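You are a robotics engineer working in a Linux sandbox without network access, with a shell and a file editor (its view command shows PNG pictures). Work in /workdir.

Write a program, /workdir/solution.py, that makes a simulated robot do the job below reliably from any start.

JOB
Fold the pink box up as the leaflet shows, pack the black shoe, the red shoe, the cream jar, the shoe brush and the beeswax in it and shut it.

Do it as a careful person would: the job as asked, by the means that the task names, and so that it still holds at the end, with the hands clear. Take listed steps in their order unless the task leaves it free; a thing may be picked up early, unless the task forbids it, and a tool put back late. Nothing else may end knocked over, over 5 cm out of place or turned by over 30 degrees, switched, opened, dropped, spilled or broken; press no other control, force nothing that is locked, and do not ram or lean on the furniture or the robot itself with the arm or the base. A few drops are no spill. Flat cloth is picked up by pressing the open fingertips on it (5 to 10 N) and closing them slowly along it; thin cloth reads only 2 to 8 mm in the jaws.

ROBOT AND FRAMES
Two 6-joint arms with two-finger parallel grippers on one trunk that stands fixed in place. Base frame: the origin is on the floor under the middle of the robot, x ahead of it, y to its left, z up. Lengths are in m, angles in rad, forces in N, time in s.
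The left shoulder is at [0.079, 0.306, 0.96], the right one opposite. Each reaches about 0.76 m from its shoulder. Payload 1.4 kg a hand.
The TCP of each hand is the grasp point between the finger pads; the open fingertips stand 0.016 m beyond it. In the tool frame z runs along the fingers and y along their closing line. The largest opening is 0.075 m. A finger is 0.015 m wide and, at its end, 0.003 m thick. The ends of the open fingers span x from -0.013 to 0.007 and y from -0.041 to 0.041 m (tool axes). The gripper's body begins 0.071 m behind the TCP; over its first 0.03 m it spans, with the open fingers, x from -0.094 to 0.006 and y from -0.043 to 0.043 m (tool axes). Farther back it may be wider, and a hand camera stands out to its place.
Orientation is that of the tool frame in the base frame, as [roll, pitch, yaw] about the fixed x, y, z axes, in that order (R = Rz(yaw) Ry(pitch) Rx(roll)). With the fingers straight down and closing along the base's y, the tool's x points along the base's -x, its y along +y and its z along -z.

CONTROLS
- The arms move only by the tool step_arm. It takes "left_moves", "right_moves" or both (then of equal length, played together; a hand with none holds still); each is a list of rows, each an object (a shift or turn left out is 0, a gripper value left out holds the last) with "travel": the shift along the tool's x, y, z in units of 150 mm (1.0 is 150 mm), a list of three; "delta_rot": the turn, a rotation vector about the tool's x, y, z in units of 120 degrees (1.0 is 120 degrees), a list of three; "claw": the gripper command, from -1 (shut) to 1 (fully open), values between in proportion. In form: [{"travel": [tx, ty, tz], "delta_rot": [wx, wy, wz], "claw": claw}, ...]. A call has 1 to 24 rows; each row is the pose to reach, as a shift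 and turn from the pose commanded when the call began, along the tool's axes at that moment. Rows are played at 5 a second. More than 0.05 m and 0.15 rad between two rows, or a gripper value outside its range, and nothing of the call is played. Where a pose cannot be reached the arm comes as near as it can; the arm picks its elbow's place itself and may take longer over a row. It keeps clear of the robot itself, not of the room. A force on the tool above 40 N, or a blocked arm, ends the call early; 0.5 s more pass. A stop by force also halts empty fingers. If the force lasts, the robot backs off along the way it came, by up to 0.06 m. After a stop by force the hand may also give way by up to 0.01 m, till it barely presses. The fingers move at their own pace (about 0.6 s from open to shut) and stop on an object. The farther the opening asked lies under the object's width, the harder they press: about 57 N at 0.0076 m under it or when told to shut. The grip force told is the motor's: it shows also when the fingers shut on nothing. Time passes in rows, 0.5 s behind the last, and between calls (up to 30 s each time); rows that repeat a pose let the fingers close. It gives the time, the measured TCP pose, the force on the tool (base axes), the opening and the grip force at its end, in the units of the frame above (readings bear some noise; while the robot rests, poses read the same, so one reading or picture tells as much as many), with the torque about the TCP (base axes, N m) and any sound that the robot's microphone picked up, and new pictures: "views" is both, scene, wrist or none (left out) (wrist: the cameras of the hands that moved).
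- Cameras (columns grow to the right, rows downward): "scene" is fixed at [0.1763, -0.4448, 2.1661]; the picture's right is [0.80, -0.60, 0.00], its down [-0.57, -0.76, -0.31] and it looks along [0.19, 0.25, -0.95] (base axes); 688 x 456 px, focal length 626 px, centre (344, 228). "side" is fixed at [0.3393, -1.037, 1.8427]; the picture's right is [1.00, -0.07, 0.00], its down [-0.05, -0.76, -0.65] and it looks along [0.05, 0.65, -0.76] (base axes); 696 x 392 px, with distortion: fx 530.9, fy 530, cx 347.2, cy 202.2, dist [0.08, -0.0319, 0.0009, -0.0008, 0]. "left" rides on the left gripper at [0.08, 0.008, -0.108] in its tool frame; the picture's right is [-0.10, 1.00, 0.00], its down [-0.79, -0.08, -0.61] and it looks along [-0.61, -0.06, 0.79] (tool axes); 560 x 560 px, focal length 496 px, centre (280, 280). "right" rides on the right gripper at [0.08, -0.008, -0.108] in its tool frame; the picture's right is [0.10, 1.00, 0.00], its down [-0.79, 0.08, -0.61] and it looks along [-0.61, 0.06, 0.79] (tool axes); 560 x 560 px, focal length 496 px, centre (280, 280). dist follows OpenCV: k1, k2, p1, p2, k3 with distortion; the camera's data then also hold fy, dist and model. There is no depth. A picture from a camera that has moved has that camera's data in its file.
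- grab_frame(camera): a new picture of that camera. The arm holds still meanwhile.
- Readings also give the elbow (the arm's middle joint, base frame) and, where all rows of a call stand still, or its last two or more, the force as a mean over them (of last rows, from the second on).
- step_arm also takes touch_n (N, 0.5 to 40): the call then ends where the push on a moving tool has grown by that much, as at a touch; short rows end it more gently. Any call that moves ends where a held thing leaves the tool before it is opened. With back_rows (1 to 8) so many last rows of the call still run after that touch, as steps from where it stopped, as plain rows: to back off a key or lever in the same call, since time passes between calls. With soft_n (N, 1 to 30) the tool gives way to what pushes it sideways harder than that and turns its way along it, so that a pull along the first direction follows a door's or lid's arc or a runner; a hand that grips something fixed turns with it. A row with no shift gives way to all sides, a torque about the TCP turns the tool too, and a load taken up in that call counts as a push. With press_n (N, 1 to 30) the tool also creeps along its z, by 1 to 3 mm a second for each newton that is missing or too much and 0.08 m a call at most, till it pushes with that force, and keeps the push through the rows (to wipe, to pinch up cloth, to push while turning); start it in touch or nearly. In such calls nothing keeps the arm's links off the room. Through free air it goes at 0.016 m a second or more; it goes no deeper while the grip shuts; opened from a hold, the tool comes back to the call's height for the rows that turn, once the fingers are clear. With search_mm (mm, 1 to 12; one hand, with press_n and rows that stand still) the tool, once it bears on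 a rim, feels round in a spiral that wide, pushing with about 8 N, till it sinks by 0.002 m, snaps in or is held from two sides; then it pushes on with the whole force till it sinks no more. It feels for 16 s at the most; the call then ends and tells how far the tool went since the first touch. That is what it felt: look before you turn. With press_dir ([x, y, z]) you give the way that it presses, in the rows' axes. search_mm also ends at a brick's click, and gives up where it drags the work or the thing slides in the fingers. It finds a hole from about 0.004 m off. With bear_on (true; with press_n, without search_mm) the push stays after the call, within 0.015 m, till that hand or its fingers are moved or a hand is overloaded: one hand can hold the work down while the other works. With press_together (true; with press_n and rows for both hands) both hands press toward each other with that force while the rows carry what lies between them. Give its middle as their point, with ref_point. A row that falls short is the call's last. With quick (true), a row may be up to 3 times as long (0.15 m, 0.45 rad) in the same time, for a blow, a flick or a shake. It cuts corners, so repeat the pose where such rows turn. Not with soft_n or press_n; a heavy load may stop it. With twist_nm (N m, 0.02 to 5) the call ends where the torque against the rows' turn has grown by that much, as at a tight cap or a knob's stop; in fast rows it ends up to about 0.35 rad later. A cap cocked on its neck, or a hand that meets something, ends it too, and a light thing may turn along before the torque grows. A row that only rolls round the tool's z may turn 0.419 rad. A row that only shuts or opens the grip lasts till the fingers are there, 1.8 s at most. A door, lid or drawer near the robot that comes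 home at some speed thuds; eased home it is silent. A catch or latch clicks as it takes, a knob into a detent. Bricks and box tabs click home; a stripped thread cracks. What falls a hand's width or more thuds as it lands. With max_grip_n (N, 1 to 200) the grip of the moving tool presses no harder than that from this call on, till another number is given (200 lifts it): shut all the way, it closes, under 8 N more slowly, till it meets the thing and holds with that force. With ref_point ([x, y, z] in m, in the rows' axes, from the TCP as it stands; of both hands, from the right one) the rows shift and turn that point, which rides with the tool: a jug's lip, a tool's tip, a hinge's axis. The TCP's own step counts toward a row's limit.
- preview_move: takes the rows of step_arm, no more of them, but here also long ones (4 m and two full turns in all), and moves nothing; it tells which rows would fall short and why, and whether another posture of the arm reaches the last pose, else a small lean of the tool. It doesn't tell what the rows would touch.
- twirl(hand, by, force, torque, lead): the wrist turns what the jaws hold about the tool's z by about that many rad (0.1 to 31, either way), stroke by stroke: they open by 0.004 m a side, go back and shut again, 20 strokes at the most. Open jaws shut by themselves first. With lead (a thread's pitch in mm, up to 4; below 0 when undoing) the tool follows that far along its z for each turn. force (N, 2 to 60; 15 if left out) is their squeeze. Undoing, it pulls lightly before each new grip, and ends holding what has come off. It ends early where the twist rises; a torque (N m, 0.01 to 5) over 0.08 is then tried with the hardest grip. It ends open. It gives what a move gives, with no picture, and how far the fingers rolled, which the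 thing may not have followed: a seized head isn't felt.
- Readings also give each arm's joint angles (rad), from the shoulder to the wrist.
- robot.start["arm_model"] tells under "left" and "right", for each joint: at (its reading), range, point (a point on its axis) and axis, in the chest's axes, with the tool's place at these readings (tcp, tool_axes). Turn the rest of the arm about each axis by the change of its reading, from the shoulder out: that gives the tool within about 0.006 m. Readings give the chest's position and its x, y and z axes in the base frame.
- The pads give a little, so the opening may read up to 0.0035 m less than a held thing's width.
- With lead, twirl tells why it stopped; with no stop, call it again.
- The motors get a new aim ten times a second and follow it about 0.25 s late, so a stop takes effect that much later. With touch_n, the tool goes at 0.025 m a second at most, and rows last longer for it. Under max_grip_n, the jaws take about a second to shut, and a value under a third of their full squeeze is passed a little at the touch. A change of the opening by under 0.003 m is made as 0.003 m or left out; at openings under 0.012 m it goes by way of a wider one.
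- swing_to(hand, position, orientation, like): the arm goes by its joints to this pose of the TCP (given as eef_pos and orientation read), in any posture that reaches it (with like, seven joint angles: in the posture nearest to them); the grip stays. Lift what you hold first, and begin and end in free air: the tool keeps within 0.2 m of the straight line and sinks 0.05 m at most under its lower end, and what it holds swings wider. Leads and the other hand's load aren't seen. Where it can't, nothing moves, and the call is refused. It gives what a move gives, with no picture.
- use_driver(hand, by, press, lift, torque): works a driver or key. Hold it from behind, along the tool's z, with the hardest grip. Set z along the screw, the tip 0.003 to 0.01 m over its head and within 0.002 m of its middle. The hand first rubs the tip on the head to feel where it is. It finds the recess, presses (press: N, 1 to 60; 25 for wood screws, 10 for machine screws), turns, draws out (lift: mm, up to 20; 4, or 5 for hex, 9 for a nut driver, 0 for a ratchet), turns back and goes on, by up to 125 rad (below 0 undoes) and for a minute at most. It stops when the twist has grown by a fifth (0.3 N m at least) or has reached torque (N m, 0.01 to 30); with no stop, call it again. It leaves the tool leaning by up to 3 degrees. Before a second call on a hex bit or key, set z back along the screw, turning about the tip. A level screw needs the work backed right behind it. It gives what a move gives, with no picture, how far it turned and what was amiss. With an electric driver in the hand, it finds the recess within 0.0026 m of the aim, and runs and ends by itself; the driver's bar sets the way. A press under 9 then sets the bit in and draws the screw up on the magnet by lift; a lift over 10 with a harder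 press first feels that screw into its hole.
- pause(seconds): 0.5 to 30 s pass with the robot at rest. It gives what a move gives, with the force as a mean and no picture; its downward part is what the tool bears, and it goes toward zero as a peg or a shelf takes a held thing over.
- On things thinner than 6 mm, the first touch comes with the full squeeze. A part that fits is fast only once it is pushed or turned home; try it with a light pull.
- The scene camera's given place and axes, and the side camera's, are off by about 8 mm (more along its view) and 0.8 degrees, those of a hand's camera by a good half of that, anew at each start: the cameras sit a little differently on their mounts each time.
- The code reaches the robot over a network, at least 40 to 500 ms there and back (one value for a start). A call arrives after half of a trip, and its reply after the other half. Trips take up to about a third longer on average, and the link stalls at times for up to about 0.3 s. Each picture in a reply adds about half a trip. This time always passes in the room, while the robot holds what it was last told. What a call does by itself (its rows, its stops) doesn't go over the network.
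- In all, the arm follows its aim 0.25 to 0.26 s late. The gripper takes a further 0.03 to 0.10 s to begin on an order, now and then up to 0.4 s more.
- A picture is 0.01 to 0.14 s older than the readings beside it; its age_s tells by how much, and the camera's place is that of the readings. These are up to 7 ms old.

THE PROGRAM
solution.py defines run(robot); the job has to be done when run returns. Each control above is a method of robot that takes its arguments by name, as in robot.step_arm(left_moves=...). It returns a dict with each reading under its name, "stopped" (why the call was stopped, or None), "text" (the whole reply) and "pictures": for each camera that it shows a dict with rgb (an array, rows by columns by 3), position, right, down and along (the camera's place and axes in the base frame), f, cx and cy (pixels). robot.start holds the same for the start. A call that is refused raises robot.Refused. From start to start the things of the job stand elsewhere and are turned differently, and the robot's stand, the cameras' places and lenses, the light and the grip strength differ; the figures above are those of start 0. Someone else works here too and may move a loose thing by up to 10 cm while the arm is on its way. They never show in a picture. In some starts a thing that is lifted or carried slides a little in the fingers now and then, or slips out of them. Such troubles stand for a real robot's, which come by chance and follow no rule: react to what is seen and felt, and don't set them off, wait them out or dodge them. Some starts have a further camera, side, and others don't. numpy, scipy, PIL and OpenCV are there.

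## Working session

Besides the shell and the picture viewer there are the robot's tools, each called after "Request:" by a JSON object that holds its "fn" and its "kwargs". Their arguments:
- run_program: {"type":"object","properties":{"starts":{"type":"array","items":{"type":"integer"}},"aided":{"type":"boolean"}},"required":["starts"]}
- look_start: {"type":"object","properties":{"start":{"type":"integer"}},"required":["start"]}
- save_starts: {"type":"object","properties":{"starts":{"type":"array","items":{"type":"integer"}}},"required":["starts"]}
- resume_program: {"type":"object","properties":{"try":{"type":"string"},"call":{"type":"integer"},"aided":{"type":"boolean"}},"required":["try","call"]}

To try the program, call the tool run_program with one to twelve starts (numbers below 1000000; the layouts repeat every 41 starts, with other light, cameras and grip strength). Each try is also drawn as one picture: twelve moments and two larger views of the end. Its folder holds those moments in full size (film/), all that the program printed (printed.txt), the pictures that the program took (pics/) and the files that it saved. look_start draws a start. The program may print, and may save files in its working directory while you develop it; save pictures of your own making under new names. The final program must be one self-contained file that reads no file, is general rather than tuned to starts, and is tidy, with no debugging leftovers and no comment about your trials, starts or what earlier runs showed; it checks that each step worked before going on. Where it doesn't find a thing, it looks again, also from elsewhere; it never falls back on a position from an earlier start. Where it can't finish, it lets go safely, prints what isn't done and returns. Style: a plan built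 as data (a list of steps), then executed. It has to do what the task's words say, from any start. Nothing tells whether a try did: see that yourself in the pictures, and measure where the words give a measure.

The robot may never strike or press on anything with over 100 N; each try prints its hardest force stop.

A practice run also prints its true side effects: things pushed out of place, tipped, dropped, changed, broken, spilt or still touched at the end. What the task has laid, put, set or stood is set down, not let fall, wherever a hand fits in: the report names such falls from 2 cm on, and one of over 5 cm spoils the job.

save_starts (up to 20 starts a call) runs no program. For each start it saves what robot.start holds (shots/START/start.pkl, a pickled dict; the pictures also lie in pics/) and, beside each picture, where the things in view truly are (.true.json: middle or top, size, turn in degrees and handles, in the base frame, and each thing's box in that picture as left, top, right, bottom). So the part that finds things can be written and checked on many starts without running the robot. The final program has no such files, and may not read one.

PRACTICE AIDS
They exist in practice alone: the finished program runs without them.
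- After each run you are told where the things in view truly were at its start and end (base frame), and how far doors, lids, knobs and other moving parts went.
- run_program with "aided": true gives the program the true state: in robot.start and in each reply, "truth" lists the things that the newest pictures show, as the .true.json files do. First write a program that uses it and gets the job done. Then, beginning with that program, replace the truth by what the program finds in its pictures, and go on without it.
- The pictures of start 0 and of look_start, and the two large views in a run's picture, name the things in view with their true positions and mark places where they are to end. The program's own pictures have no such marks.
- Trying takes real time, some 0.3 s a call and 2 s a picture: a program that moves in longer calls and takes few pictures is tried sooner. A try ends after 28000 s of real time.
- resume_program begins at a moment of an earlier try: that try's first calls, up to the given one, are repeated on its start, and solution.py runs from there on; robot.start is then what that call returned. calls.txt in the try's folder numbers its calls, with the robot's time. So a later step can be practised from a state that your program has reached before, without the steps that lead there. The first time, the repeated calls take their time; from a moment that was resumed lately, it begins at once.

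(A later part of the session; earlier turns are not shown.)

```bash
cd /workdir && cat src/g_fold.py
```

```text
# ---------------------------------------------------------------- folding

def take_hold(hold):
    if length(hold.arm.goal.point() - hold.at(60).point()) > 30:
        travel(hold.arm, hold.at(60))
    hold.arm.move(hold.at(45), hold.at(28))
    hold.arm.settle(1.5)
    hold.arm.move(hold.at(8), hold.at(3), hold.at(0), *[hold.at(0, 1)] * 3, step=10)


def let_go(hold):
    hold.arm.move(*[hold.at(0)] * 3, hold.at(15), hold.at(60), step=15)


def take_places(cell, way, hold=None):
    """Bring the working hand over its place, look, and set the other hand down on the blank."""
    world, before = cell.world, cell.world.box()
    park(cell, OTHER[way.arm.hand])
    travel(way.arm, Pose(way.outline()[0].tool, OPEN))
    world.doubt_box(3, 1)
    world.see_box(cell.look(way.arm.hand))
    moved = world.box() @ inverse(before)
    way.frame = moved @ way.frame
    if hold:
        hold.frame = moved @ hold.frame
        take_hold(hold)


def leave_places(cell, way, hold=None):
    if hold:
        let_go(hold)
    park(cell, OTHER[way.arm.hand], way.arm.hand)


def swept(angles, name, *stages):
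    """The box's points at all stages of a crease's turn."""
    return np.concatenate([surface(angles)] + [surface({**angles, name: stage}, set(PANELS) - set(family(name))) for stage in stages])


class SideStroke(Finger):
    """The outer finger's pad lifts a side wall by its edge."""

    WIDTH, YIELD, FIRM, LEAN, GAP = 41.1, 5.7, 11.0, 4.0, 74.0

    def beside(self, height, force=(0, 0), off=5.0):
        return self.at(self.WIDTH + off, height - CARD / 2, self.LEAN, self.GAP, force)

    def along_arc(self, angle, rest, overlap, most):
        """The pose with the wall at an angle, its edge so far up the pad, and the force that this takes."""
        need = self.YIELD * np.clip((angle - rest) / (18 + 0.4 * rest), 0, 1)
        inward = min(most, max(need, 2.0) / max(sin(angle), 0.01))
        lift = (need - inward * sin(angle)) / max(cos(angle), 0.3)
        x, z = self.WIDTH * cos(angle) + CARD / 2 * sin(angle), self.WIDTH * sin(angle) - CARD / 2 * cos(angle)
        return self.at(x, z - overlap, self.LEAN, self.GAP, (-inward, lift))

    def outline(self):
        return [self.beside(60), self.along_arc(0, 0, 0, self.FIRM), self.along_arc(24, 0, 0, self.FIRM),
                self.along_arc(45, 5, 3, 8), self.along_arc(70, 5, 3, 8)]


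def lift_side_ways(angles, name):
    frame, outward = crease_frame(angles, name), np.sign(CREASE[name][0, 3])
    strokes = [SideStroke(frame, sense, pitch) for sense in (1, -1) for pitch in (-30, -20, -10, 0, 10, 20)]
    return (Ways(strokes, surface(angles, family(name))),
            Ways(holds([(-outward * x, 0) for x in (20, 45, 70)], (-35, -15, 0, 15, 35), (2 * outward, 0, -23)), swept(angles, name, 70)))


def touch_table(finger, above, down):
    """Set the fingertip on the table, and take the height read there for the table's."""
    finger.arm.move(above)
    finger.arm.settle()
    finger.arm.move(Pose(down.tool, down.gap, at=down.at), down, step=5)
    if -1.5 < finger.miss()[2] < 5:
        finger.frame = shift(z=finger.miss()[2]) @ finger.frame


def meet_edge(stroke, force):
    """Push the finger against the flap's edge, and take the place where it stops for the edge's."""
    touch_table(stroke, stroke.beside(10), stroke.beside(0, (0, -2)))
    stroke.arm.move(stroke.beside(0, (-3, -3), 0), stroke.beside(0, (-force, -2), 0), step=6)
    stroke.frame = shift(*np.clip(stroke.miss()[:2], -10, 10)) @ stroke.frame
    stroke.arm.move(stroke.beside(0, (-force, -2), 0), step=6)
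    show("anch", stroke)


def lift_side(cell, name, stroke, hold):
    arm, frame = stroke.arm, stroke.frame
    meet_edge(stroke, stroke.FIRM)
    for angle in range(10, 39, 4):
        arm.move(stroke.along_arc(angle, 0, 0, stroke.FIRM), step=3)
        show(angle, stroke)
        if stroke.place()[1] > stroke.WIDTH * sin(23) - CARD / 2 or stroke.push()[0] > -6:
            break
    if stroke.push()[0] > -6:
        arm.move(stroke.at(-20, 25, stroke.LEAN, stroke.GAP))
    stroke.frame = frame
    arm.move(stroke.beside(12), step=12)
    meet_edge(stroke, 8)
    arm.move(*[stroke.along_arc(angle, 5, 3, 8) for angle in range(10, 71, 5)], step=3)
    show("up", stroke)
    stroke.frame = frame
    arm.move(stroke.beside(35), stroke.beside(60), step=10)
    show("rel", stroke)
    cell.world.set_angle(name, 43, 10)


class Clamp(Finger):
    """The jaws take a raised flap from its free edge and turn it round its crease; the table holds the rest flat."""

    RADIUS = 15.0

    def around(self, angle, inner=0.0, outer=0.0, back=0.0, press=0.0):
        """The tool in line with the flap at an angle, the pads so far to its inner and outer side."""
        radius = self.RADIUS + back
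        return self.at(radius * cos(angle) + outer * sin(angle), radius * sin(angle) - outer * cos(angle),
                       90 - angle, inner + outer, (0, -press))

    def outline(self):
        return [self.around(75, 8, 32, 60), self.around(75, 8, 32), self.around(110), self.around(145, press=3)]


def bend_side_ways(angles, name):
    frame = crease_frame(angles, name)
    clamps = [Clamp(frame, sense, pitch) for sense in (1, -1) for pitch in (-40, -30, -20, -10, 0, 10, 20)]
    return Ways(clamps, surface(angles, family(name))), None


def bend_side(cell, name, clamp, _):
    arm = clamp.arm
    arm.move(clamp.around(75, 8, 32, 30))
    arm.settle(1.5)
    arm.move(clamp.around(75, 8, 32))
    show("astride", clamp)
    arm.move(*[clamp.around(75, 8, outer) for outer in (24, 16, 8)], *[clamp.around(75, half, half) for half in (4, 0, 0, 0)])
    show("clamped", clamp)
    arm.move(*[clamp.around(angle, press=3) for angle in np.linspace(80, 146, 12)], turn=7)
    cell.call("pause", seconds=7)
    show("over", clamp)
    arm.move(*[clamp.around(angle) for angle in range(135, 84, -10)])
    arm.move(*[clamp.around(85, 12, 12)] * 3, clamp.around(85, 12, 12, 60))
    show("rel", clamp)
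    cell.world.set_angle(name, 85, 3)


def mix(before, after, share):
    return {name: angle + (after[name] - angle) * share for name, angle in before.items()}


class Grip(Way):
    """The jaws take a flap and lead it from where it stands over a peak, and back to where it will rest.

    With no pitch the tool points at the crease, else partly along it. To spare the wrist it may start rolled ahead
    of the flap, which the jaws then bring round as they shut.
    """

    def __init__(self, name, stages, sense, pitch, ahead, spot):
        self.name, self.spot, self.pitch, self.sense, self.ahead = name, spot, pitch, sense, ahead
        self.start, self.peak, self.rest = stages
        self.taken = {**self.start, name: self.start[name] + ahead}
        self.turn = rz(pitch) @ pose_of(np.c_[(0, sense, 0), (0, 0, -sense), (-1, 0, 0)])
        self.frame, self.cost = np.eye(4), ahead / 15

    def at(self, angles, play=0.0, back=0.0):
        lead, pivot = max(self.taken[self.name] - angles[self.name], 0), 8 * cos(self.pitch)
        flap = self.frame @ crease_frame(angles, self.name) @ ry(-angles[self.name]) @ shift(*self.spot)
        return Pose(flap @ shift(pivot) @ ry(-lead) @ shift(-pivot) @ self.turn @ shift(z=-TIP - back), 2 * play + 0.5 * lead)

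    def through(self, before, after, count):
        return [self.at(mix(before, after, share)) for share in np.linspace(0, 1, count)]

    def outline(self):
        return [self.at(self.start, 10, 50), self.at(self.start, 10), *self.through(self.taken, self.peak, 4), self.at(self.rest, 10, 50)]


def grip_ways(angles, name, peak, places, touched, holding):
    """Ways to grip a flap at places given as (pitch, spot), and to hold the box meanwhile."""
    peak = {**angles, **peak}
    rest = {**mix(peak, angles, 0.6), name: 0.635 * (peak[name] - 11)}
    grips = [Grip(name, (angles, peak, rest), sense, pitch, ahead, spot)
             for sense in (1, -1) for pitch, spot in places for ahead in (0, 25, 50)]
    stages = [mix(angles, peak, share) for share in (0, 0, 0, 1 / 3, 2 / 3, 1)] + [rest]
    return (Ways(grips, [surface(stage, touched) for stage in stages]),
            Ways(holding, np.concatenate([surface(stage) for stage in stages[2:6]])))


def ear_ways(angles, name):
    outward, up = np.sign(CREASE[name][0, 3]), np.sign(crease_frame(angles, name)[2, 1])
    places = [(up * pitch, (33 - 6 * cos(pitch), up)) for pitch in (60, 75, 90, 105, 120)]
    spots = [(-outward * x, y) for x, y in ((65, 0), (80, 175), (0, 200), (70, -125))]
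    return grip_ways(angles, name, {name: 153}, places, (name, PANELS[name][0]), holds(spots, (-45, 0, 45, 90), (0, 0, -8)))


def wing_ways(angles, name):
    up = np.sign(CREASE[name][0, 3])
    places = [(up * pitch, (16 + 8 * sin(pitch), up * 18 * sin(pitch))) for pitch in (20, 40, 55, 70, 85)]
    return grip_ways(angles, name, {name: 145, "back wall": min(angles["back wall"], 30)}, places, [name], front_pinches(-85, -40, 40, 85))


def flap_ways(angles, name):
    places = [(pitch, (15 + 6 * abs(sin(pitch)), 85 * np.sign(pitch) * (abs(pitch) > 35))) for pitch in range(-75, 76, 15)]
    return grip_ways(angles, name, {name: 105, "back wall": min(angles["back wall"], 35)}, places, [name], front_pinches(-85, -40, 40, 85))


def turn_flap(cell, name, grip, _):
    arm = grip.arm
    arm.move(*[grip.at(grip.start, 10, 50)] * 2, grip.at(grip.start, 10, 30))
    arm.settle(1.5)
    arm.move(grip.at(grip.start, 10), grip.at(grip.start, 4), *grip.through(grip.start, grip.taken, 5), *[grip.at(grip.taken)] * 3, step=10)
    show("clamped", grip)
    arm.move(*grip.through(grip.taken, grip.peak, 12), turn=7)
    cell.call("pause", seconds=5)
    show("over", grip)
    arm.move(*grip.through(grip.peak, grip.rest, 6), *[grip.at(grip.rest, 10)] * 2, grip.at(grip.rest, 10, 50), turn=7)
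    show("rel", grip)
    for crease, angle in grip.rest.items():
        if abs(angle - grip.start[crease]) > 0.1:
            cell.world.set_angle(crease, angle, 5)


class Roll(Finger):
    """The inner fingertip lifts the front wall by the inner wall's edge, pushes it over and presses it down inside."""

    WIDTH, TORQUE, BACK, GAP, LEAN = 87.6, 270.0, 2.7, 55.0, -2.0
    TOP, TOP_WIDTH = 41.1, 6.6

    def tip(self, x, z, force=(0, 0), gap=GAP, lean=LEAN):
        return self.at(x, z, lean, gap, force, inner=True)

    def beside(self, height, force=(0, 0), off=5.0):
        return self.tip(self.WIDTH + self.BACK + off, height - CARD / 2, force)

    def rising(self, angle, overlap, rest=None, peak=45):
        """The three panels rise as one, their edge so far up the finger's back; rest is where they spring back to."""
        need = np.interp(angle, (0, 22, 40, 85), (0, 300, 310, 220)) / self.WIDTH
        inward = min(8.0, max(need, 2.0) / max(sin(angle), 0.01))
        if rest:
            need *= np.clip((angle - rest) / (peak - rest), 0, 1)
            inward = need / sin(angle)
        lift = (need - inward * sin(angle)) / max(cos(angle), 0.3)
        x, z = self.WIDTH * cos(angle) + CARD / 2 * sin(angle), self.WIDTH * sin(angle) - CARD / 2 * cos(angle)
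        return self.tip(x + self.BACK + 0.17 * overlap, z - overlap, (-inward, lift))

    def tipping(self, angle, overlap):
        """The front wall stands against the sides, and the inner wall tips over by an angle."""
        radius = self.WIDTH - self.TOP - overlap
        along, across = np.array([-sin(angle), cos(angle)]), np.array([-cos(angle), -sin(angle)])
        x, z = (self.BACK, self.TOP) + radius * along - CARD / 2 * across
        force = np.interp(angle, (0, 28, 90), (0, 255, 210)) / radius
        ease = np.interp(angle, (45, 80), (0, 1))
        return self.tip(x + 2 * ease, z, (1.3 * ease - force * cos(angle), -force * sin(angle)))

    def outline(self):
        return [self.beside(60), self.rising(0, 0), self.rising(45, 3), self.tipping(28, 8), self.tipping(60, 8),
                self.tip(-30, 31, (1, -10), 42, 0), self.tip(-8, 5, (0, -22), 0, 0)]


def roll_ways(angles, name):
    frame = crease_frame(angles, name)
    rolls = [Roll(frame, sense, pitch) for sense in (1, -1) for pitch in (-30, -20, -10, 0, 10, 20)]
    return (Ways(rolls, surface(angles, family(name) + ["left front ear", "right front ear"])),
            Ways(holds([(x, 45) for x in (-35, 0, 35)], (70, 90, 110), (0, -3, -22)), swept(angles, name, 90)))


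class LidStroke(Finger):
    """The back of the shut fingers goes under the edge of the lid's flap and raises lid and back wall."""

    WIDTH, TILT, MOST = 201.5, 8.0, 104.0

    def beside(self, height):
        return self.at(self.WIDTH + 12, height, 30, 0.0)

    def under(self, angle, rest=0.0):
        """The edge lies on the fingers' back at an angle; rest is where the lid springs back to."""
        need, overlap = np.interp(angle, (rest, rest + 26, 100), (0, 260, 220)) / self.WIDTH, 20.0
        lean, slant = np.interp(angle, (20, 80), (30, 10)), max(angle, 35)
        x = self.WIDTH * cos(angle) + 6 - overlap * sin(lean)
        return self.at(x, self.WIDTH * sin(angle) - overlap * cos(lean), lean, 0.0, (-need * cos(90 - slant), need * sin(90 - slant)))

    def outline(self):
        return [self.beside(70), self.beside(3)] + [self.under(angle) for angle in (10, 35, 60, 80, self.MOST)]


def raise_lid_ways(angles, name):
    frame = crease_frame(angles, name)
    strokes = [LidStroke(frame, sense, pitch, along) for sense in (1, -1) for pitch in (-30, -15, 0, 15) for along in (-60, 0, 60)]
    return (Ways(strokes, surface(angles, family(name))),
            Ways(front_pinches(-60, 0, 60), swept({**angles, "lid": 22}, name, 45, 70, 86)))


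def raise_lid(cell, name, stroke, hold):
    arm, toe = stroke.arm, hold.frame @ shift(y=-72.2)
    tilted = hold.at(0, 1).moved(toe @ rx(stroke.TILT) @ inverse(toe))
    hold.arm.move(tilted, turn=2)
    show("tilt", hold); cell.look("scene"); print(truebox())
    arm.move(*[stroke.beside(70)] * 2, stroke.beside(25))
    arm.settle(1.5)
    arm.move(stroke.beside(3), stroke.under(7), step=8)
    show("under", stroke)
    arm.move(*[stroke.under(angle) for angle in range(10, 35, 4)], step=10)
    show(34, stroke)
    hold.arm.move(hold.at(0, 1), turn=2)
    show("level", stroke)
    for top in (68, 88, stroke.MOST):
        arm.move(*[stroke.under(angle) for angle in np.arange(top - (32 if top == 68 else 16), top + 1, 4)], step=16)
        show(top, stroke)
    cell.call("pause", seconds=3)
    arm.move(*[stroke.under(angle, 58) for angle in range(100, 49, -5)], step=20)
    arm.move(Pose(shift(z=50) @ arm.goal.tool))
    show("back", stroke)
    cell.world.set_angle(name, 50, 6)
    cell.world.set_angle("lid", 13, 4)
```

```bash
cd /workdir && cat dev.py mk.sh maps.py y8.py y9.py; cat dryrun.py
```

```text
import pickle, base64, sys
np.set_printoptions(precision=1, suppress=True, linewidth=200)
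SHORT = {'pink box '+k: v for k, v in {'left side':'SL','right side':'SR','left front ear':'FL','right front ear':'FR','left back ear':'BL','right back ear':'BR','front wall':'FW','wall top':'WT','inner wall':'IW','back wall':'BW','lid':'LID','left lid wing':'WL','right lid wing':'WR','lid flap':'FLAP'}.items()}
class DEV: truth = {}; seen = []; calls = 0; cell = None; resume = None; views = []
def _take(r):
    if r.get('truth'): DEV.seen = [t['name'] for t in r['truth']]
    for t in r.get('truth') or []: DEV.truth[t['name']] = t
_call = Cell.call
def _devcall(s, name, **a):
    DEV.calls += 1; DEV.cell = s
    try: r = _call(s, name, **a)
    except s.robot.Refused as e: print('  REFUSED', name, str(e)[:200]); raise
    _take(r)
    for l in r['text'].split('\n'):
        if name != 'preview_move' and not l.startswith(('left_', 'right_', 'time', 'chest', 'taken', 'stops so far', 'left joints allow', 'right joints allow')) and l.strip(): print('  !!', l[:200])
    return r
Cell.call = _devcall
_look = Cell.look
def _devlook(s, camera):
    v = _look(s, camera); w = s.world
    pickle.dump(dict(camera=camera, focal=v.focal, centre=v.centre, mount=v.mount, joints=getattr(v, 'joints', None), gap=getattr(v, 'gap', None), state=w.state, cov=w.covariance, truth=dict(DEV.truth), seen=DEV.seen, call=DEV.calls, rgb=v.raw), open('view_%03d.pkl' % DEV.calls, 'wb'))
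    return v
Cell.look = _devlook
_vinit = View.__init__
def _devview(s, camera, picture, arm=None): _vinit(s, camera, picture, arm); s.raw = picture['rgb']
View.__init__ = _devview
def now(name):
    k = 'pink box '+name.replace(' wing', ' lid wing'); return DEV.truth[k]['now'] if k in DEV.seen else np.nan
def hinges(): return ' '.join('%s%.0f' % (v, DEV.truth[k]['now']) for k, v in SHORT.items() if k in DEV.seen and abs(DEV.truth[k]['now']) > 0.5)
def truebox():
    b = DEV.truth.get('pink box'); return '%.0f %.0f z%.0f yaw%.0f t%s' % (*np.array(b['centre'])*1000, b['yaw'], b['tilt']) if b else ''
def checkpoint(cell, name):
    d = dict(world=cell.world.__dict__, arms={h: {k: (v.__dict__ if k == 'goal' else v) for k, v in a.__dict__.items() if k != 'cell'} for h, a in cell.arms.items()}, calls=DEV.calls, truth=DEV.truth, extra={k: v for k, v in cell.__dict__.items() if k not in ('robot', 'readings', 'world', 'arms')})
    pickle.dump(d, open('ck_%s.pkl' % name, 'wb')); print('CHECKPOINT', name, 'call', DEV.calls, 't%.0f' % cell.readings['time'])
def begin(robot):
    _take(robot.start); cell = Cell(robot); DEV.cell = cell
    if DEV.resume:
        d = pickle.loads(base64.b64decode(DEV.resume)); cell.world.__dict__.update(d['world']); DEV.calls = d['calls']; DEV.truth = {**d['truth'], **DEV.truth}; cell.__dict__.update(d['extra'])
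        for h, a in d['arms'].items():
            g = Pose(None); g.__dict__.update(a['goal']); cell.arms[h].__dict__.update(a, goal=g)
    return cell
_play = Cell.play
def _devplay(s, rows, **o):
    ok = _play(s, rows, **o)
    if not ok and getattr(DEV, 'strict', False): raise Stuck('stopped')
    return ok
Cell.play = _devplay
def note(name, score, way, hold=None):
    print('==', name, 'score %.0f' % score, way.arm.hand, {k: v for k, v in way.__dict__.items() if isinstance(v, (int, float))}, hold and (apply(inverse(DEV.cell.world.box()) @ hold.frame, (0,0,0))[:2], hold.turn[:3,2].round(2).tolist()))
def show(tag, f):
    if hasattr(f, 'place'): print(' ', tag, 'tip', f.place(), 'P', f.arm.push() @ f.frame[:3,:3], 'g%.0f' % f.arm.gap(), hinges())
    else: print(' ', tag, 'miss', (f.arm.tool()-f.arm.goal.tool)[:3,3], 'P', f.arm.push(), 'g%.0f' % f.arm.gap(), hinges())
def scene(cell):
    w = cell.world; w.doubt_box(5, 2); s = w.see_box(cell.look('scene'), None, (5, 4, 3, 2, 2)); print('scene %.2f' % s, w.state[:3], ' '.join('%s%.0f' % (v, w.angle(k[9:].replace('lid wing', 'wing'))) for k, v in SHORT.items() if abs(w.angle(k[9:].replace('lid wing', 'wing'))) > 1), '|', truebox(), hinges())
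#!/bin/bash
# ./mk.sh X.py [checkpoint.pkl]
cd /workdir; cat src/*.py dev.py $(echo $1 | tr , " ") > solution.py
if [ -n "$2" ]; then echo "DEV.resume = '$(base64 -w0 $2)'" >> solution.py; python3 -c "import pickle;print('call',pickle.load(open('$2','rb'))['calls'])"; fi
python3 -m py_compile solution.py
from dry import *
def fmap(title, job, yaws, xs=(300,340,380,420,460,500), ys=(-120,-60,0,60,120), obstacles=NOTHING):
    t=time.time(); rows=[[] for _ in xs]
    for yaw in yaws:
        for i,x in enumerate(xs):
            sc=[min(arrange(cell, shift(x,y,TABLE)@rz(yaw), *j, obstacles, -1)[0] for j in job) for y in ys[::-1]]
            rows[i].append(''.join('%3.0f'%s if s>-1 else '  .' for s in sc))
    print(title, '%.3f s'%((time.time()-t)/len(yaws)/len(xs)/len(ys)/len(job))); print('     '+' |'.join(('yaw %d'%y).center(3*len(ys)) for y in yaws))
    for x,r in list(zip(xs,rows))[::-1]: print(x,'',' |'.join(r))
Z={n:0.0 for n in HINGES}
S={**Z,'left side':85,'right side':85}; E={**S,**{n:89 for n in HINGES if 'ear' in n}}; F={**E,'front wall':90,'wall top':80,'inner wall':100}
def go(cell, *stops):
    w = cell.world; stops = [w.state[:3].copy()] + [np.array(s, float) for s in stops]
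    boxes = np.concatenate([glide(a, b, int(max(length(b[:2] - a[:2]) / 20, abs(wrap(b[2] - a[2])) / 5)) + 2)[:-1] for a, b in zip(stops, stops[1:])] + [[box_at(*stops[-1])]])
    while len(boxes) > 1:
        n, way = best_carry(cell, carry_ways(w.angles()), boxes); note('carry %d of %d' % (n, len(boxes)), 0, way)
        carry(cell, way, boxes[:n]); boxes = boxes[n - 1:]
def do(cell, name, ways, act):
    w = cell.world
    score, way, hold = arrange(cell, w.box(), *ways(w.angles(), name), cell.fixtures); note(name, score, way, hold)
    take_places(cell, way, hold); act(cell, name, way, hold); leave_places(cell, way, hold); scene(cell)
def true_items():
    P = []
    for n in ('black shoe', 'red shoe', 'cream jar', 'shoe brush', 'beeswax'):
        t = DEV.truth[n]; a, b, h = np.array(t['size']) * 1000
        P.append(apply(box_at(t['centre'][0] * 1000, t['centre'][1] * 1000, t['yaw']), grid(np.linspace(-a / 2, a / 2, 4), np.linspace(-b / 2, b / 2, 8), (3, h))))
    return np.concatenate(P)
def run(robot):
    global hinges
    cell = begin(robot); DEV.strict = True; w = cell.world
    hinges = lambda: ' '.join('%s%.0f' % (v, DEV.truth[k]['now']) for k, v in SHORT.items() if k in DEV.seen and v in ('BW', 'LID', 'FLAP', 'WL', 'WR'))
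    w.set_angle('back wall', 18.6, 1); w.set_angle('lid', 12.3, 1)
    go(cell, (460, 0, 0), (460, 0, 90), (445, 0, 90)); scene(cell); checkpoint(cell, 'turned')
    for n in ('left wing', 'right wing'): do(cell, n, wing_ways, turn_flap)
    checkpoint(cell, 'wings')
# runs solution.py against an ideal robot without pictures, to catch crashes and infeasible steps
import pickle, sys, time
src = open('/workdir/solution.py').read(); exec(compile(src, 'solution.py', 'exec'))
class R:
    start = pickle.load(open('/workdir/shots/18/start.pkl', 'rb'))
    class Refused(Exception): pass
_rp = Arm.read_pose
Arm.read_pose = lambda s: forward(s.hand, s.plan(s.goal)[0]) if hasattr(s, 'trim') else _rp(s)
Arm.gap = lambda s: max(s.goal.gap, 2) if hasattr(s, 'trim') else 75
Arm.push = lambda s: s.goal.force

def fake(s, name, **a):
    DEV.calls += 1
    for k in ('left_moves', 'right_moves'):
        last = np.eye(4)
        for m in a.get(k, []):
            p = nudge(np.r_[np.array(m['travel'])*150, np.array(m['delta_rot'])*120]); d = inverse(last) @ p; last = p
            assert np.linalg.norm(d[:3,3]) < 50 and np.linalg.norm(turn_of(d)) < 8.59, ('row too long', d[:3,3], turn_of(d))
    return dict(stopped=None, text='')
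Cell.call = fake; Cell.look = lambda s, c: None
World.see_box = lambda *a, **k: 1.0; World.search_box = lambda s, *a, **k: s.state
show = scene = checkpoint = lambda *a: None; now = lambda n: 88.0; hinges = lambda: ''
t = time.time(); run(R()); print('dry ok', DEV.calls, 'calls %.0f s' % (time.time()-t))
```

```bash
cd /workdir && python3 - <<'E'
import re
s=open('src/g_fold.py').read()
s=s.replace('''def swept(angles, name, *stages):
    """The box's points at all stages of a crease's turn."""
    return np.concatenate([surface(angles)] + [surface({**angles, name: stage}, set(PANELS) - set(family(name))) for stage in stages])
''','''def swept(angles, name, *stages, without=()):
    """The box's points at all stages of a crease's turn."""
    fixed = set(PANELS) - set(family(name))
    return np.concatenate([surface(angles, without)] + [surface({**angles, name: stage}, fixed) for stage in stages])
''')
s=s.replace('''def grip_ways(angles, name, peak, places, touched, holding):''','''def grip_ways(angles, name, peak, places, touched, holding, held=()):''')
s=s.replace('''np.concatenate([surface(stage) for stage in stages[2:6]])))''','''np.concatenate([surface(stage, held) for stage in stages[2:6]])))''')
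s=s.replace('''places, [name], front_pinches(-85, -40, 40, 85))''','''places, [name], front_pinches(-75, -40, 0, 40, 75), FRONT)''')
s=s.replace('''swept({**angles, "lid": 22}, name, 45, 70, 86)))''','''swept({**angles, "lid": 22}, name, 45, 70, 86, without=FRONT)))''')
open('src/g_fold.py','w').write(s)
s=open('src/f_plan.py').read()
s=s.replace('''ENOUGH = 22.0               # more room than this is worth nothing

''','''ENOUGH = 22.0               # more room than this is worth nothing
FRONT = family("front wall") + ["left front ear", "right front ear"]
''')
open('src/f_plan.py','w').write(s)
s=open('src/h_move.py').read()
s=s.replace('sides + family("front wall")','sides + FRONT')
open('src/h_move.py','w').write(s)
E
cat dry.py; cat > /tmp/m1.py <<'E'
import sys; sys.path.insert(0,'/workdir')
from maps import *
fmap('lid', [raise_lid_ways(F,'back wall')], (-30,0,30,60,90))
L={**F,'back wall':50,'lid':13}
fmap('wings', [wing_ways(L,'left wing'),wing_ways(L,'right wing')], (-30,0,60,75,90,105))
W={**L,'left wing':82,'right wing':82}
fmap('flap', [flap_ways(W,'lid flap')], (-30,0,60,75,90,105))
E
python3 /tmp/m1.py
```

```text
import pickle,sys,time
exec(''.join(open('src/'+f).read() for f in sorted(__import__('os').listdir('src')) if f.endswith('.py')))
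np.set_printoptions(precision=1,suppress=True,linewidth=200)
class R: start=pickle.load(open('shots/18/start.pkl','rb'))
cell=Cell(R()); w=cell.world
def load(p):
    d=pickle.load(open(p,'rb')); w.__dict__.update(d['world']); cell.__dict__.update(d['extra']); return d
lid 0.005 s
         yaw -30     |     yaw 0      |     yaw 30     |     yaw 60     |     yaw 90    
500    .  .  .  6 12 | 14 17 17 15 17 | 19 19 17  3  . | 13 14  7  .  . |  .  .  .  .  .
460    . 11 18 18 18 | 16 17 17 18 15 | 20 20 20 15  . |  . -1  0  2  . |  .  .  .  .  .
420   17 15 17 20 20 | 17 17 18 22 17 | 20 22 22 20  4 |  .  .  .  .  . |  .  .  .  .  .
380    4 19 19 20 20 | 14 17 22 22 17 | 15 16 13  7  1 |  .  .  .  .  . |  .  .  .  .  .
340   19 19 19 22 20 | 13 18 19 19 15 |  6  4  4  3  3 |  .  .  .  .  . |  .  .  .  .  .
300   19 20 20 21 22 | 16 10 20 18 17 |  5  .  .  .  . |  .  .  .  .  . |  .  .  .  .  .
wings 0.004 s
         yaw -30     |     yaw 0      |     yaw 60     |     yaw 75     |     yaw 90     |    yaw 105    
500    .  .  .  .  . |  .  .  .  .  . |  3  4  4 -1  . |  .  .  .  .  . |  .  .  2  .  . |  .  .  .  .  .
460    .  .  .  .  . |  .  .  .  .  . |  2  2  2  1  1 | -1  1  .  .  . |  .  7  9  6  . |  .  .  .  1  .
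420    .  .  .  .  . |  .  .  .  .  . |  4  4  2  2  2 |  1  3  3  4  . |  5  5  6  4  4 |  .  3  3  3  .
380    .  .  .  .  . |  .  .  .  .  . |  .  .  .  .  . |  .  2  2  1  1 |  4  3  4  3  4 |  1  1  2  2  .
340    .  .  .  .  . |  .  .  .  .  . |  .  .  .  .  . |  .  .  .  .  . |  .  .  .  .  . |  .  .  .  .  .
300    .  .  .  .  . |  .  .  .  .  . |  .  .  .  .  . |  .  .  .  .  . |  .  .  .  .  . |  .  .  .  .  .
flap 0.012 s
         yaw -30     |     yaw 0      |     yaw 60     |     yaw 75     |     yaw 90     |    yaw 105    
500    7 20 20 20 20 | 17 18 19 18  6 |  .  .  .  .  . |  .  .  .  .  . |  6  4  1  3  5 |  .  .  .  .  .
460   18 20 22 22 22 | 18 20 18 20  6 | 11  .  .  .  . | 18 10  .  .  3 | 15  6  6  5 15 |  3  .  . 10 17
420   20 22 22 22 22 | 10 11 11 12  . | 15 14  .  .  . | 20 20 19 11  3 | 20 18  6 18 18 |  4 11 19 19 20
380   22 22 22 22 22 |  8  9 10  6  2 |  9  8 19  1  . | 20 22 19 19 13 | 20 20 16 18 18 | 13 19 19 22 20
340   22 22 22 22 22 | 11  8  1  4  8 |  4 15 17 16  2 |  2  3  4  5  5 |  .  .  .  .  . |  6  6  4  3  2
300   22 22 22 22 19 | 10  3  7  .  8 |  .  .  .  0  3 |  .  .  .  .  . |  .  .  .  .  . |  .  .  .  .  .
```

```bash
cd /workdir && cat > /tmp/m1.py <<'E'
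import sys; sys.path.insert(0,'/workdir')
from maps import *
for bw,ld in ((22,12),(32,12),(42,13)):
    L={**F,'back wall':bw,'lid':ld}
    fmap('wings %d'%bw, [wing_ways(L,'left wing'),wing_ways(L,'right wing')], (60,75,90,105),xs=(380,420,460,500))
    W={**L,'left wing':82,'right wing':82}
    fmap('flap', [flap_ways(W,'lid flap')], (60,75,90,105),xs=(380,420,460,500))
E
python3 /tmp/m1.py
```

```text
wings 22 0.005 s
          yaw 60     |     yaw 75     |     yaw 90     |    yaw 105    
500   12 12  2  2  . |  .  .  .  .  . |  .  .  1  .  . |  .  .  .  .  .
460    .  .  .  .  . | -0  0  0  .  . |  .  3 15  7  . |  .  .  0  0 -0
420    .  .  .  .  . |  .  .  .  .  . |  3  3 13  3  3 |  .  .  .  .  .
380    .  .  .  .  . |  .  .  .  .  . |  .  .  .  .  . |  .  .  .  .  .
flap 0.008 s
          yaw 60     |     yaw 75     |     yaw 90     |    yaw 105    
500    .  .  .  .  . |  .  .  .  1  3 | 14 10  1 10 14 |  4  2  .  .  .
460    .  .  .  .  . |  4  5  1  3  3 |  8  8  9  8  8 |  5  5  2  5  4
420    .  .  .  .  . |  .  1  3  3  3 |  .  .  .  .  . |  3  3  3  2  .
380    .  .  .  1  3 |  .  .  .  .  . |  .  .  .  .  . |  .  .  .  .  .
wings 32 0.006 s
          yaw 60     |     yaw 75     |     yaw 90     |    yaw 105    
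500    4  4  4  4  2 |  .  0 -1  1  2 |  .  .  2  .  . |  .  .  .  0  .
460    2  2  0  0  . |  0  1  0  .  . |  .  5 12  8  . |  .  . -0  1 -0
420    .  .  .  .  . |  .  .  .  1  . |  3  5 14  8  3 |  .  1  .  .  .
380    .  .  .  .  . |  .  .  .  .  . |  .  .  5  .  . |  .  .  .  .  .
flap 0.010 s
          yaw 60     |     yaw 75     |     yaw 90     |    yaw 105    
500    .  .  .  .  . |  .  .  .  .  3 |  7  3  1  2  7 |  3  .  .  .  .
460   11  .  .  .  . | 17  8  .  3  3 | 18 13  5 13 17 |  3  3  .  8 16
420    2  2  .  .  . | 11 12 12  6  3 |  9  9  9  9  9 |  4  6 14 14 12
380    .  3  4 -1  . |  .  3  3  3  3 |  .  .  .  .  . |  4  3  3  3  .
wings 42 0.006 s
          yaw 60     |     yaw 75     |     yaw 90     |    yaw 105    
500    4  4  4  4  1 |  . -1  .  .  . |  .  .  2  .  . |  .  .  .  .  .
460    4  4  4  2 -1 |  4  1 -1  1  . |  .  7 12 10  . |  .  .  .  1  3
420    0  0  .  .  . |  2  3  5  5  . |  5  5 13  8  4 |  .  5  8  3  1
380    .  .  .  .  . |  .  .  .  0  1 |  2  4 14  4  2 |  1  0  .  .  .
flap 0.010 s
          yaw 60     |     yaw 75     |     yaw 90     |    yaw 105    
500    .  .  .  .  . |  .  .  .  .  . |  6  4  1  3  5 |  .  .  .  .  .
460   13  .  .  .  . | 18 10  .  .  3 | 15  6  6  5 15 |  3  .  . 10 17
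420   15 14  .  .  . | 20 20 19 11  3 | 20 18  4 18 18 |  4 11 19 19 20
380    9 13 19  1  . | 21 22 19 19 11 | 20 20 14 18 18 | 11 19 19 22 21
```

```bash
cd /workdir && cat > y9.py <<'E'
def run(robot):
    global hinges
    cell = begin(robot); DEV.strict = True; w = cell.world
    hinges = lambda: ' '.join('%s%.0f' % (v, DEV.truth[k]['now']) for k, v in SHORT.items() if k in DEV.seen and v in ('BW', 'LID', 'FLAP', 'WL', 'WR'))
    cell.fixtures = true_items(); print(w.state[:3], {n: np.round(np.array(DEV.truth[n]['centre'])*1000) for n in ('black shoe', 'red shoe')})
    do(cell, 'back wall', raise_lid_ways, raise_lid); checkpoint(cell, 'lid')
    cell.fixtures = NOTHING
    go(cell, (415, 0, 0), (415, 0, 90)); scene(cell); checkpoint(cell, 'turned')
    for n in ('left wing', 'right wing'): do(cell, n, wing_ways, turn_flap)
    checkpoint(cell, 'wings')
    go(cell, (415, 50, 90))
    do(cell, 'lid flap', flap_ways, turn_flap)
    checkpoint(cell, 'flap')
E
sed -i 's/WIDTH, TILT, MOST = 201.5, 8.0, 104.0/WIDTH, TILT, MOST = 201.5, 8.0, 96.0/' src/g_fold.py
ls runs/085*/; ./mk.sh y8.py,y9.py runs/085_start18/ck_front.pkl && python3 dryrun.py
```

```text
calls.txt
ck_front.pkl
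film
film.png
pics
printed.txt
solution.py
view_311.pkl
view_313.pkl
view_339.pkl
call 311
[346.2   3.4  -0. ] {'black shoe': array([473., 293., 755.]), 'red shoe': array([308., 339., 755.])}
== back wall score 8 left {'sense': -1, 'along': 0, 'pitch': 0, 'cost': 0.0} (array([0., 0.]), [0.0, 0.0, -1.0])
344 1 z741 yaw0 t0
== carry 24 of 24 score 0 right {'gap': 34.6, 'cost': 0.0} None
== left wing score 7 right {'pitch': np.float64(-70.0), 'sense': -1, 'ahead': 0, 'cost': 0.0} (array([0., 0.]), [-0.0, 0.0, -1.0])
== right wing score 11 left {'pitch': np.float64(40.0), 'sense': 1, 'ahead': 25, 'cost': 1.6666666666666667} (array([0., 0.]), [0.0, 0.0, -1.0])
== carry 4 of 4 score 0 left {'gap': 28.0, 'cost': 0.0} None
== lid flap score 15 right {'pitch': 45, 'sense': 1, 'ahead': 25, 'cost': 1.6666666666666667} (array([0., 0.]), [-0.0, 0.0, -1.0])
dry ok 393 calls 1 s
```

```bash
cd /workdir && python3 - <<'E'
s=open('src/g_fold.py').read()
s=s.replace('''    for top in (68, 88, stroke.MOST):
        arm.move(*[stroke.under(angle) for angle in np.arange(top - (32 if top == 68 else 16), top + 1, 4)], step=16)
        show(top, stroke)''','''    for low, top in ((36, 60), (64, 80), (84, 96)):
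        arm.move(*[stroke.under(angle) for angle in np.arange(low, top + 1, 4)], step=16)
        show(top, stroke)''')
s=s.replace("stroke.under(angle, 58) for angle in range(100, 49, -5)","stroke.under(angle, 54) for angle in range(92, 41, -5)")
s=s.replace('''set_angle(name, 50, 6)''','''set_angle(name, 44, 6)''')
open('src/g_fold.py','w').write(s)
E
./mk.sh y8.py,y9.py runs/085_start18/ck_front.pkl && python3 dryrun.py | tail -1
```

```text
call 311
dry ok 393 calls 1 s
```

Request:
{"fn": "resume_program", "kwargs": {"try": "085_start18", "call": 311, "aided": true}}

```text
start 18: the program crashed; ended at 848 s after 95 calls; force stops 0; side effects: none; picture: runs/089_start18/film.png
truly, at the start (base frame, m): pink box middle [0.369, -0.078, 0.741], turned -2.0 degrees; black shoe middle [0.467, 0.286, 0.755], turned 96.0 degrees; pink box inside top [0.369, -0.077, 0.743], turned -2.0 degrees; red shoe middle [0.308, 0.339, 0.755], turned -48.0 degrees; cream jar middle [0.199, -0.373, 0.755], turned 26.0 degrees; shoe brush middle [0.521, -0.323, 0.753], turned -135.0 degrees; beeswax middle [0.433, -0.295, 0.751], turned -139.0 degrees; pink box inner wall middle [0.363, -0.215, 0.741], turned to 0.0 degrees (shut 90.0, open 0.0); pink box wall top middle [0.364, -0.192, 0.741], turned to -0.0 degrees (shut 90.0, open 0.0); pink box front wall middle [0.365, -0.168, 0.741], turned to -0.0 degrees (shut 90.0, open 0.0); pink box left front ear middle [0.223, -0.164, 0.741], turned to 0.0 degrees (shut 90.0, open 0.0); pink box left side middle [0.227, -0.072, 0.741], turned to 0.0 degrees (shut 90.0, open 0.0); pink box right front ear middle [0.507, -0.175, 0.741], turned to 0.0 degrees (shut 90.0, open 0.0); orange last forepart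 middle [0.326, -0.445, 0.767], turned -90.0 degrees; pink box right side middle [0.511, -0.084, 0.741], turned to 0.0 degrees (shut 90.0, open 0.0); pink box back wall middle [0.372, 0.011, 0.741], turned to -0.0 degrees (shut 90.0, open 0.0)
truly, at the end (base frame, m): pink box middle [0.41, 0.052, 0.741], turned 90.0 degrees; black shoe middle [0.473, 0.293, 0.755], turned 91.0 degrees; pink box inside top [0.409, 0.052, 0.743], turned 90.0 degrees; red shoe middle [0.308, 0.339, 0.755], turned -48.0 degrees; cream jar middle [0.199, -0.373, 0.755], turned 26.0 degrees; shoe brush middle [0.521, -0.323, 0.753], turned -135.0 degrees; beeswax middle [0.433, -0.295, 0.751], turned -139.0 degrees; red last forepart middle [0.327, -0.53, 0.767], turned -90.0 degrees; green last forepart middle [0.326, -0.615, 0.767], turned -90.0 degrees; orange last forepart middle [0.326, -0.445, 0.767], turned -90.0 degrees; yellow last forepart middle [0.471, -0.53, 0.767], turned -90.0 degrees; blue last forepart middle [0.471, -0.615, 0.767], turned -90.0 degrees; pink box right lid wing middle [0.258, 0.17, 0.812], turned to 83.7 degrees (shut 90.0, open 0.0)
truly, parts that move: pink box inner wall turns from 90 (shut) to 0 (open) degrees: 0 at the start, 0 to 102.2 on the way, 100.5 at the end; pink box wall top turns from 90 (shut) to 0 (open) degrees: -0 at the start, -0 to 80.1 on the way, 78.2 at the end; pink box front wall turns from 90 (shut) to 0 (open) degrees: -0 at the start, -0 to 90.6 on the way, 89.4 at the end; pink box left front ear turns from 90 (shut) to 0 (open) degrees: 0 at the start, 0 to 89.5 on the way, 89.5 at the end; pink box left side turns from 90 (shut) to 0 (open) degrees: 0 at the start, 0 to 88.6 on the way, 88.5 at the end; pink box right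 front ear turns from 90 (shut) to 0 (open) degrees: 0 at the start, 0 to 89.5 on the way, 89.5 at the end; pink box right side turns from 90 (shut) to 0 (open) degrees: 0 at the start, 0 to 88.6 on the way, 88.3 at the end; pink box back wall turns from 90 (shut) to 0 (open) degrees: -0 at the start, -0.4 to 87.5 on the way, 32.6 at the end
R89 FW90 WT82 IW98 BW38 LID5 | 347 -4 z741 yaw0 t0 WL0 FLAP2
CHECKPOINT lid call 341 t708
== carry 24 of 24 score 0 right {'gap': 34.6, 'cost': 0.0} None
  clamped miss [-0.7 -0.2 -0.9] P [ 0.  -0.1  0.7] g9 BW41
scene 0.75 [411.4   2.1  90.2] SL89 SR88 FL83 FR86 BL89 BR90 FW90 WT82 IW98 BW37 LID5 | 412 1 z741 yaw90 t0 
CHECKPOINT turned call 355 t734
== left wing score 13 right {'pitch': np.float64(-40.0), 'sense': -1, 'ahead': 50, 'cost': 3.3333333333333335} (array([0., 0.]), [-0.26, 0.0, -0.97])
  clamped miss [-2.7  0.6  1.2] P [ 0.7  0.8 -1.5] g2 LID2 WL49 FLAP1
  over miss [ 0.6  0.9 -0.4] P [ 0.2 -0.1  0.2] g2 BW31 LID-0 WL142 FLAP1
  rel miss [-0.  -1.6 -0.6] P [0.1 0.  0.2] g20 BW34 LID0 WL84 FLAP1
scene 0.70 [414.2   0.9  90.5] SL89 SR88 FL83 FR86 BL89 BR90 FW90 WT82 IW98 BW30 LID4 WL88 | 411 0 z741 yaw91 t0 
== right wing score 15 left {'pitch': np.float64(40.0), 'sense': 1, 'ahead': 50, 'cost': 3.3333333333333335} (array([0., 0.]), [0.0, 0.0, -1.0])
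  clamped miss [-4.6 -1.1  1.4] P [ 0.8 -0.7 -2.1] g2 LID-0 WR50 FLAP1
  over miss [ 0.2  1.6 -0.3] P [ 0.2 -0.7  0.6] g2 LID-1 WR143 FLAP1
  rel miss [-0.6  1.7 -1. ] P [0.1 0.1 0.7] g20 LID-0 WR84 FLAP1
scene 0.67 [416.6  -1.3  89.9] SL89 SR88 FL83 FR85 BL89 BR91 FW90 WT82 IW98 BW30 LID5 WL90 WR85 | 414 0 z741 yaw90 t0 
CHECKPOINT wings call 396 t829
== carry 4 of 4 score 0 left {'gap': 28.0, 'cost': 0.0} None
  clamped miss [-0.5 -1.1 -0.4] P [0.  0.2 0.3] g2 BW32 WR84
Traceback (most recent call last):
  File "solution.py", line 1451, in run
    do(cell, 'lid flap', flap_ways, turn_flap)
    ~~^^^^^^^^^^^^^^^^^^^^^^^^^^^^^^^^^^^^^^^^
  File "solution.py", line 1432, in do
    score, way, hold = arrange(cell, w.box(), *ways(w.angles(), name), cell.fixtures); note(name, score, way, hold)
                                                                                       ~~~~^^^^^^^^^^^^^^^^^^^^^^^^
  File "solution.py", line 1418, in note
    print('==', name, 'score %.0f' % score, way.arm.hand, {k: v for k, v in way.__dict__.items() if isinstance(v, (int, float))}, hold and (apply(inverse(DEV.cell.world.box()) @ hold.frame, (0,0,0))[:2], hold.turn[:3,2].round(2).tolist()))
                                            ^^^^^^^
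AttributeError: 'NoneType' object has no attribute 'arm'
```

```bash
cd /workdir && head -20 runs/089_start18/printed.txt; ls runs/089_start18/ runs/089_start18/film
```

```text
[346.2   3.4  -0. ] {'black shoe': array([473., 293., 755.]), 'red shoe': array([308., 339., 755.])}
== back wall score 8 left {'sense': -1, 'along': 0, 'pitch': 0, 'cost': 0.0} (array([0., 0.]), [0.0, 0.0, -1.0])
  tilt miss [-0.5 -1.7 -0.9] P [-0.   0.5  0.2] g9 BW-0 LID-0 WL0 FLAP0
345 -3 z750 yaw0 t7
  under tip [193.7   6.8] P [ 0.6 -0.2  0.9] g0 LID-0 WL0 WR0 FLAP0
  34 tip [166.3  93.7] P [-1.  -0.4  0.9] g0 LID11 WL0 WR0 FLAP1
  level tip [166.2  93.7] P [-1.  -0.4  0.9] g0 BW20 LID13 WL0 FLAP2
  60 tip [100.8 154.9] P [-0.8 -0.2  0.9] g0 BW46 LID13 WL0 FLAP2
  80 tip [ 36.6 179.3] P [-1.  -0.2  0.2] g0 BW67 LID13 WL0 FLAP2
  96 tip [-20.2 180.2] P [-0.5 -0.2  0.4] g0 BW86 LID11 WL0 FLAP2
  back tip [147.4 164.2] P [ 0.6 -0.2  1.3] g0 BW42 LID1 WL0 FLAP2
scene 0.88 [350.6  -1.6   0.1] SL88 SR88 FL84 FR85 BL89 BR89 FW90 WT82 IW98 BW38 LID5 | 347 -4 z741 yaw0 t0 WL0 FLAP2
CHECKPOINT lid call 341 t708
== carry 24 of 24 score 0 right {'gap': 34.6, 'cost': 0.0} None
  clamped miss [-0.7 -0.2 -0.9] P [ 0.  -0.1  0.7] g9 BW41
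scene 0.75 [411.4   2.1  90.2] SL89 SR88 FL83 FR86 BL89 BR90 FW90 WT82 IW98 BW37 LID5 | 412 1 z741 yaw90 t0 
CHECKPOINT turned call 355 t734
== left wing score 13 right {'pitch': np.float64(-40.0), 'sense': -1, 'ahead': 50, 'cost': 3.3333333333333335} (array([0., 0.]), [-0.26, 0.0, -0.97])
  clamped miss [-2.7  0.6  1.2] P [ 0.7  0.8 -1.5] g2 LID2 WL49 FLAP1
  over miss [ 0.6  0.9 -0.4] P [ 0.2 -0.1  0.2] g2 BW31 LID-0 WL142 FLAP1
runs/089_start18/:
calls.txt
ck_lid.pkl
ck_turned.pkl
ck_wings.pkl
film
film.png
pics
printed.txt
solution.py
view_314.pkl
view_324.pkl
view_341.pkl
view_343.pkl
view_354.pkl
view_355.pkl
view_357.pkl
view_376.pkl
view_378.pkl
view_396.pkl
view_398.pkl
view_406.pkl

runs/089_start18/film:
00_652s.png
01_653s.png
02_672s.png
03_708s.png
04_708s.png
05_734s.png
06_775s.png
07_783s.png
08_824s.png
09_830s.png
10_847s.png
11_848s.png
```

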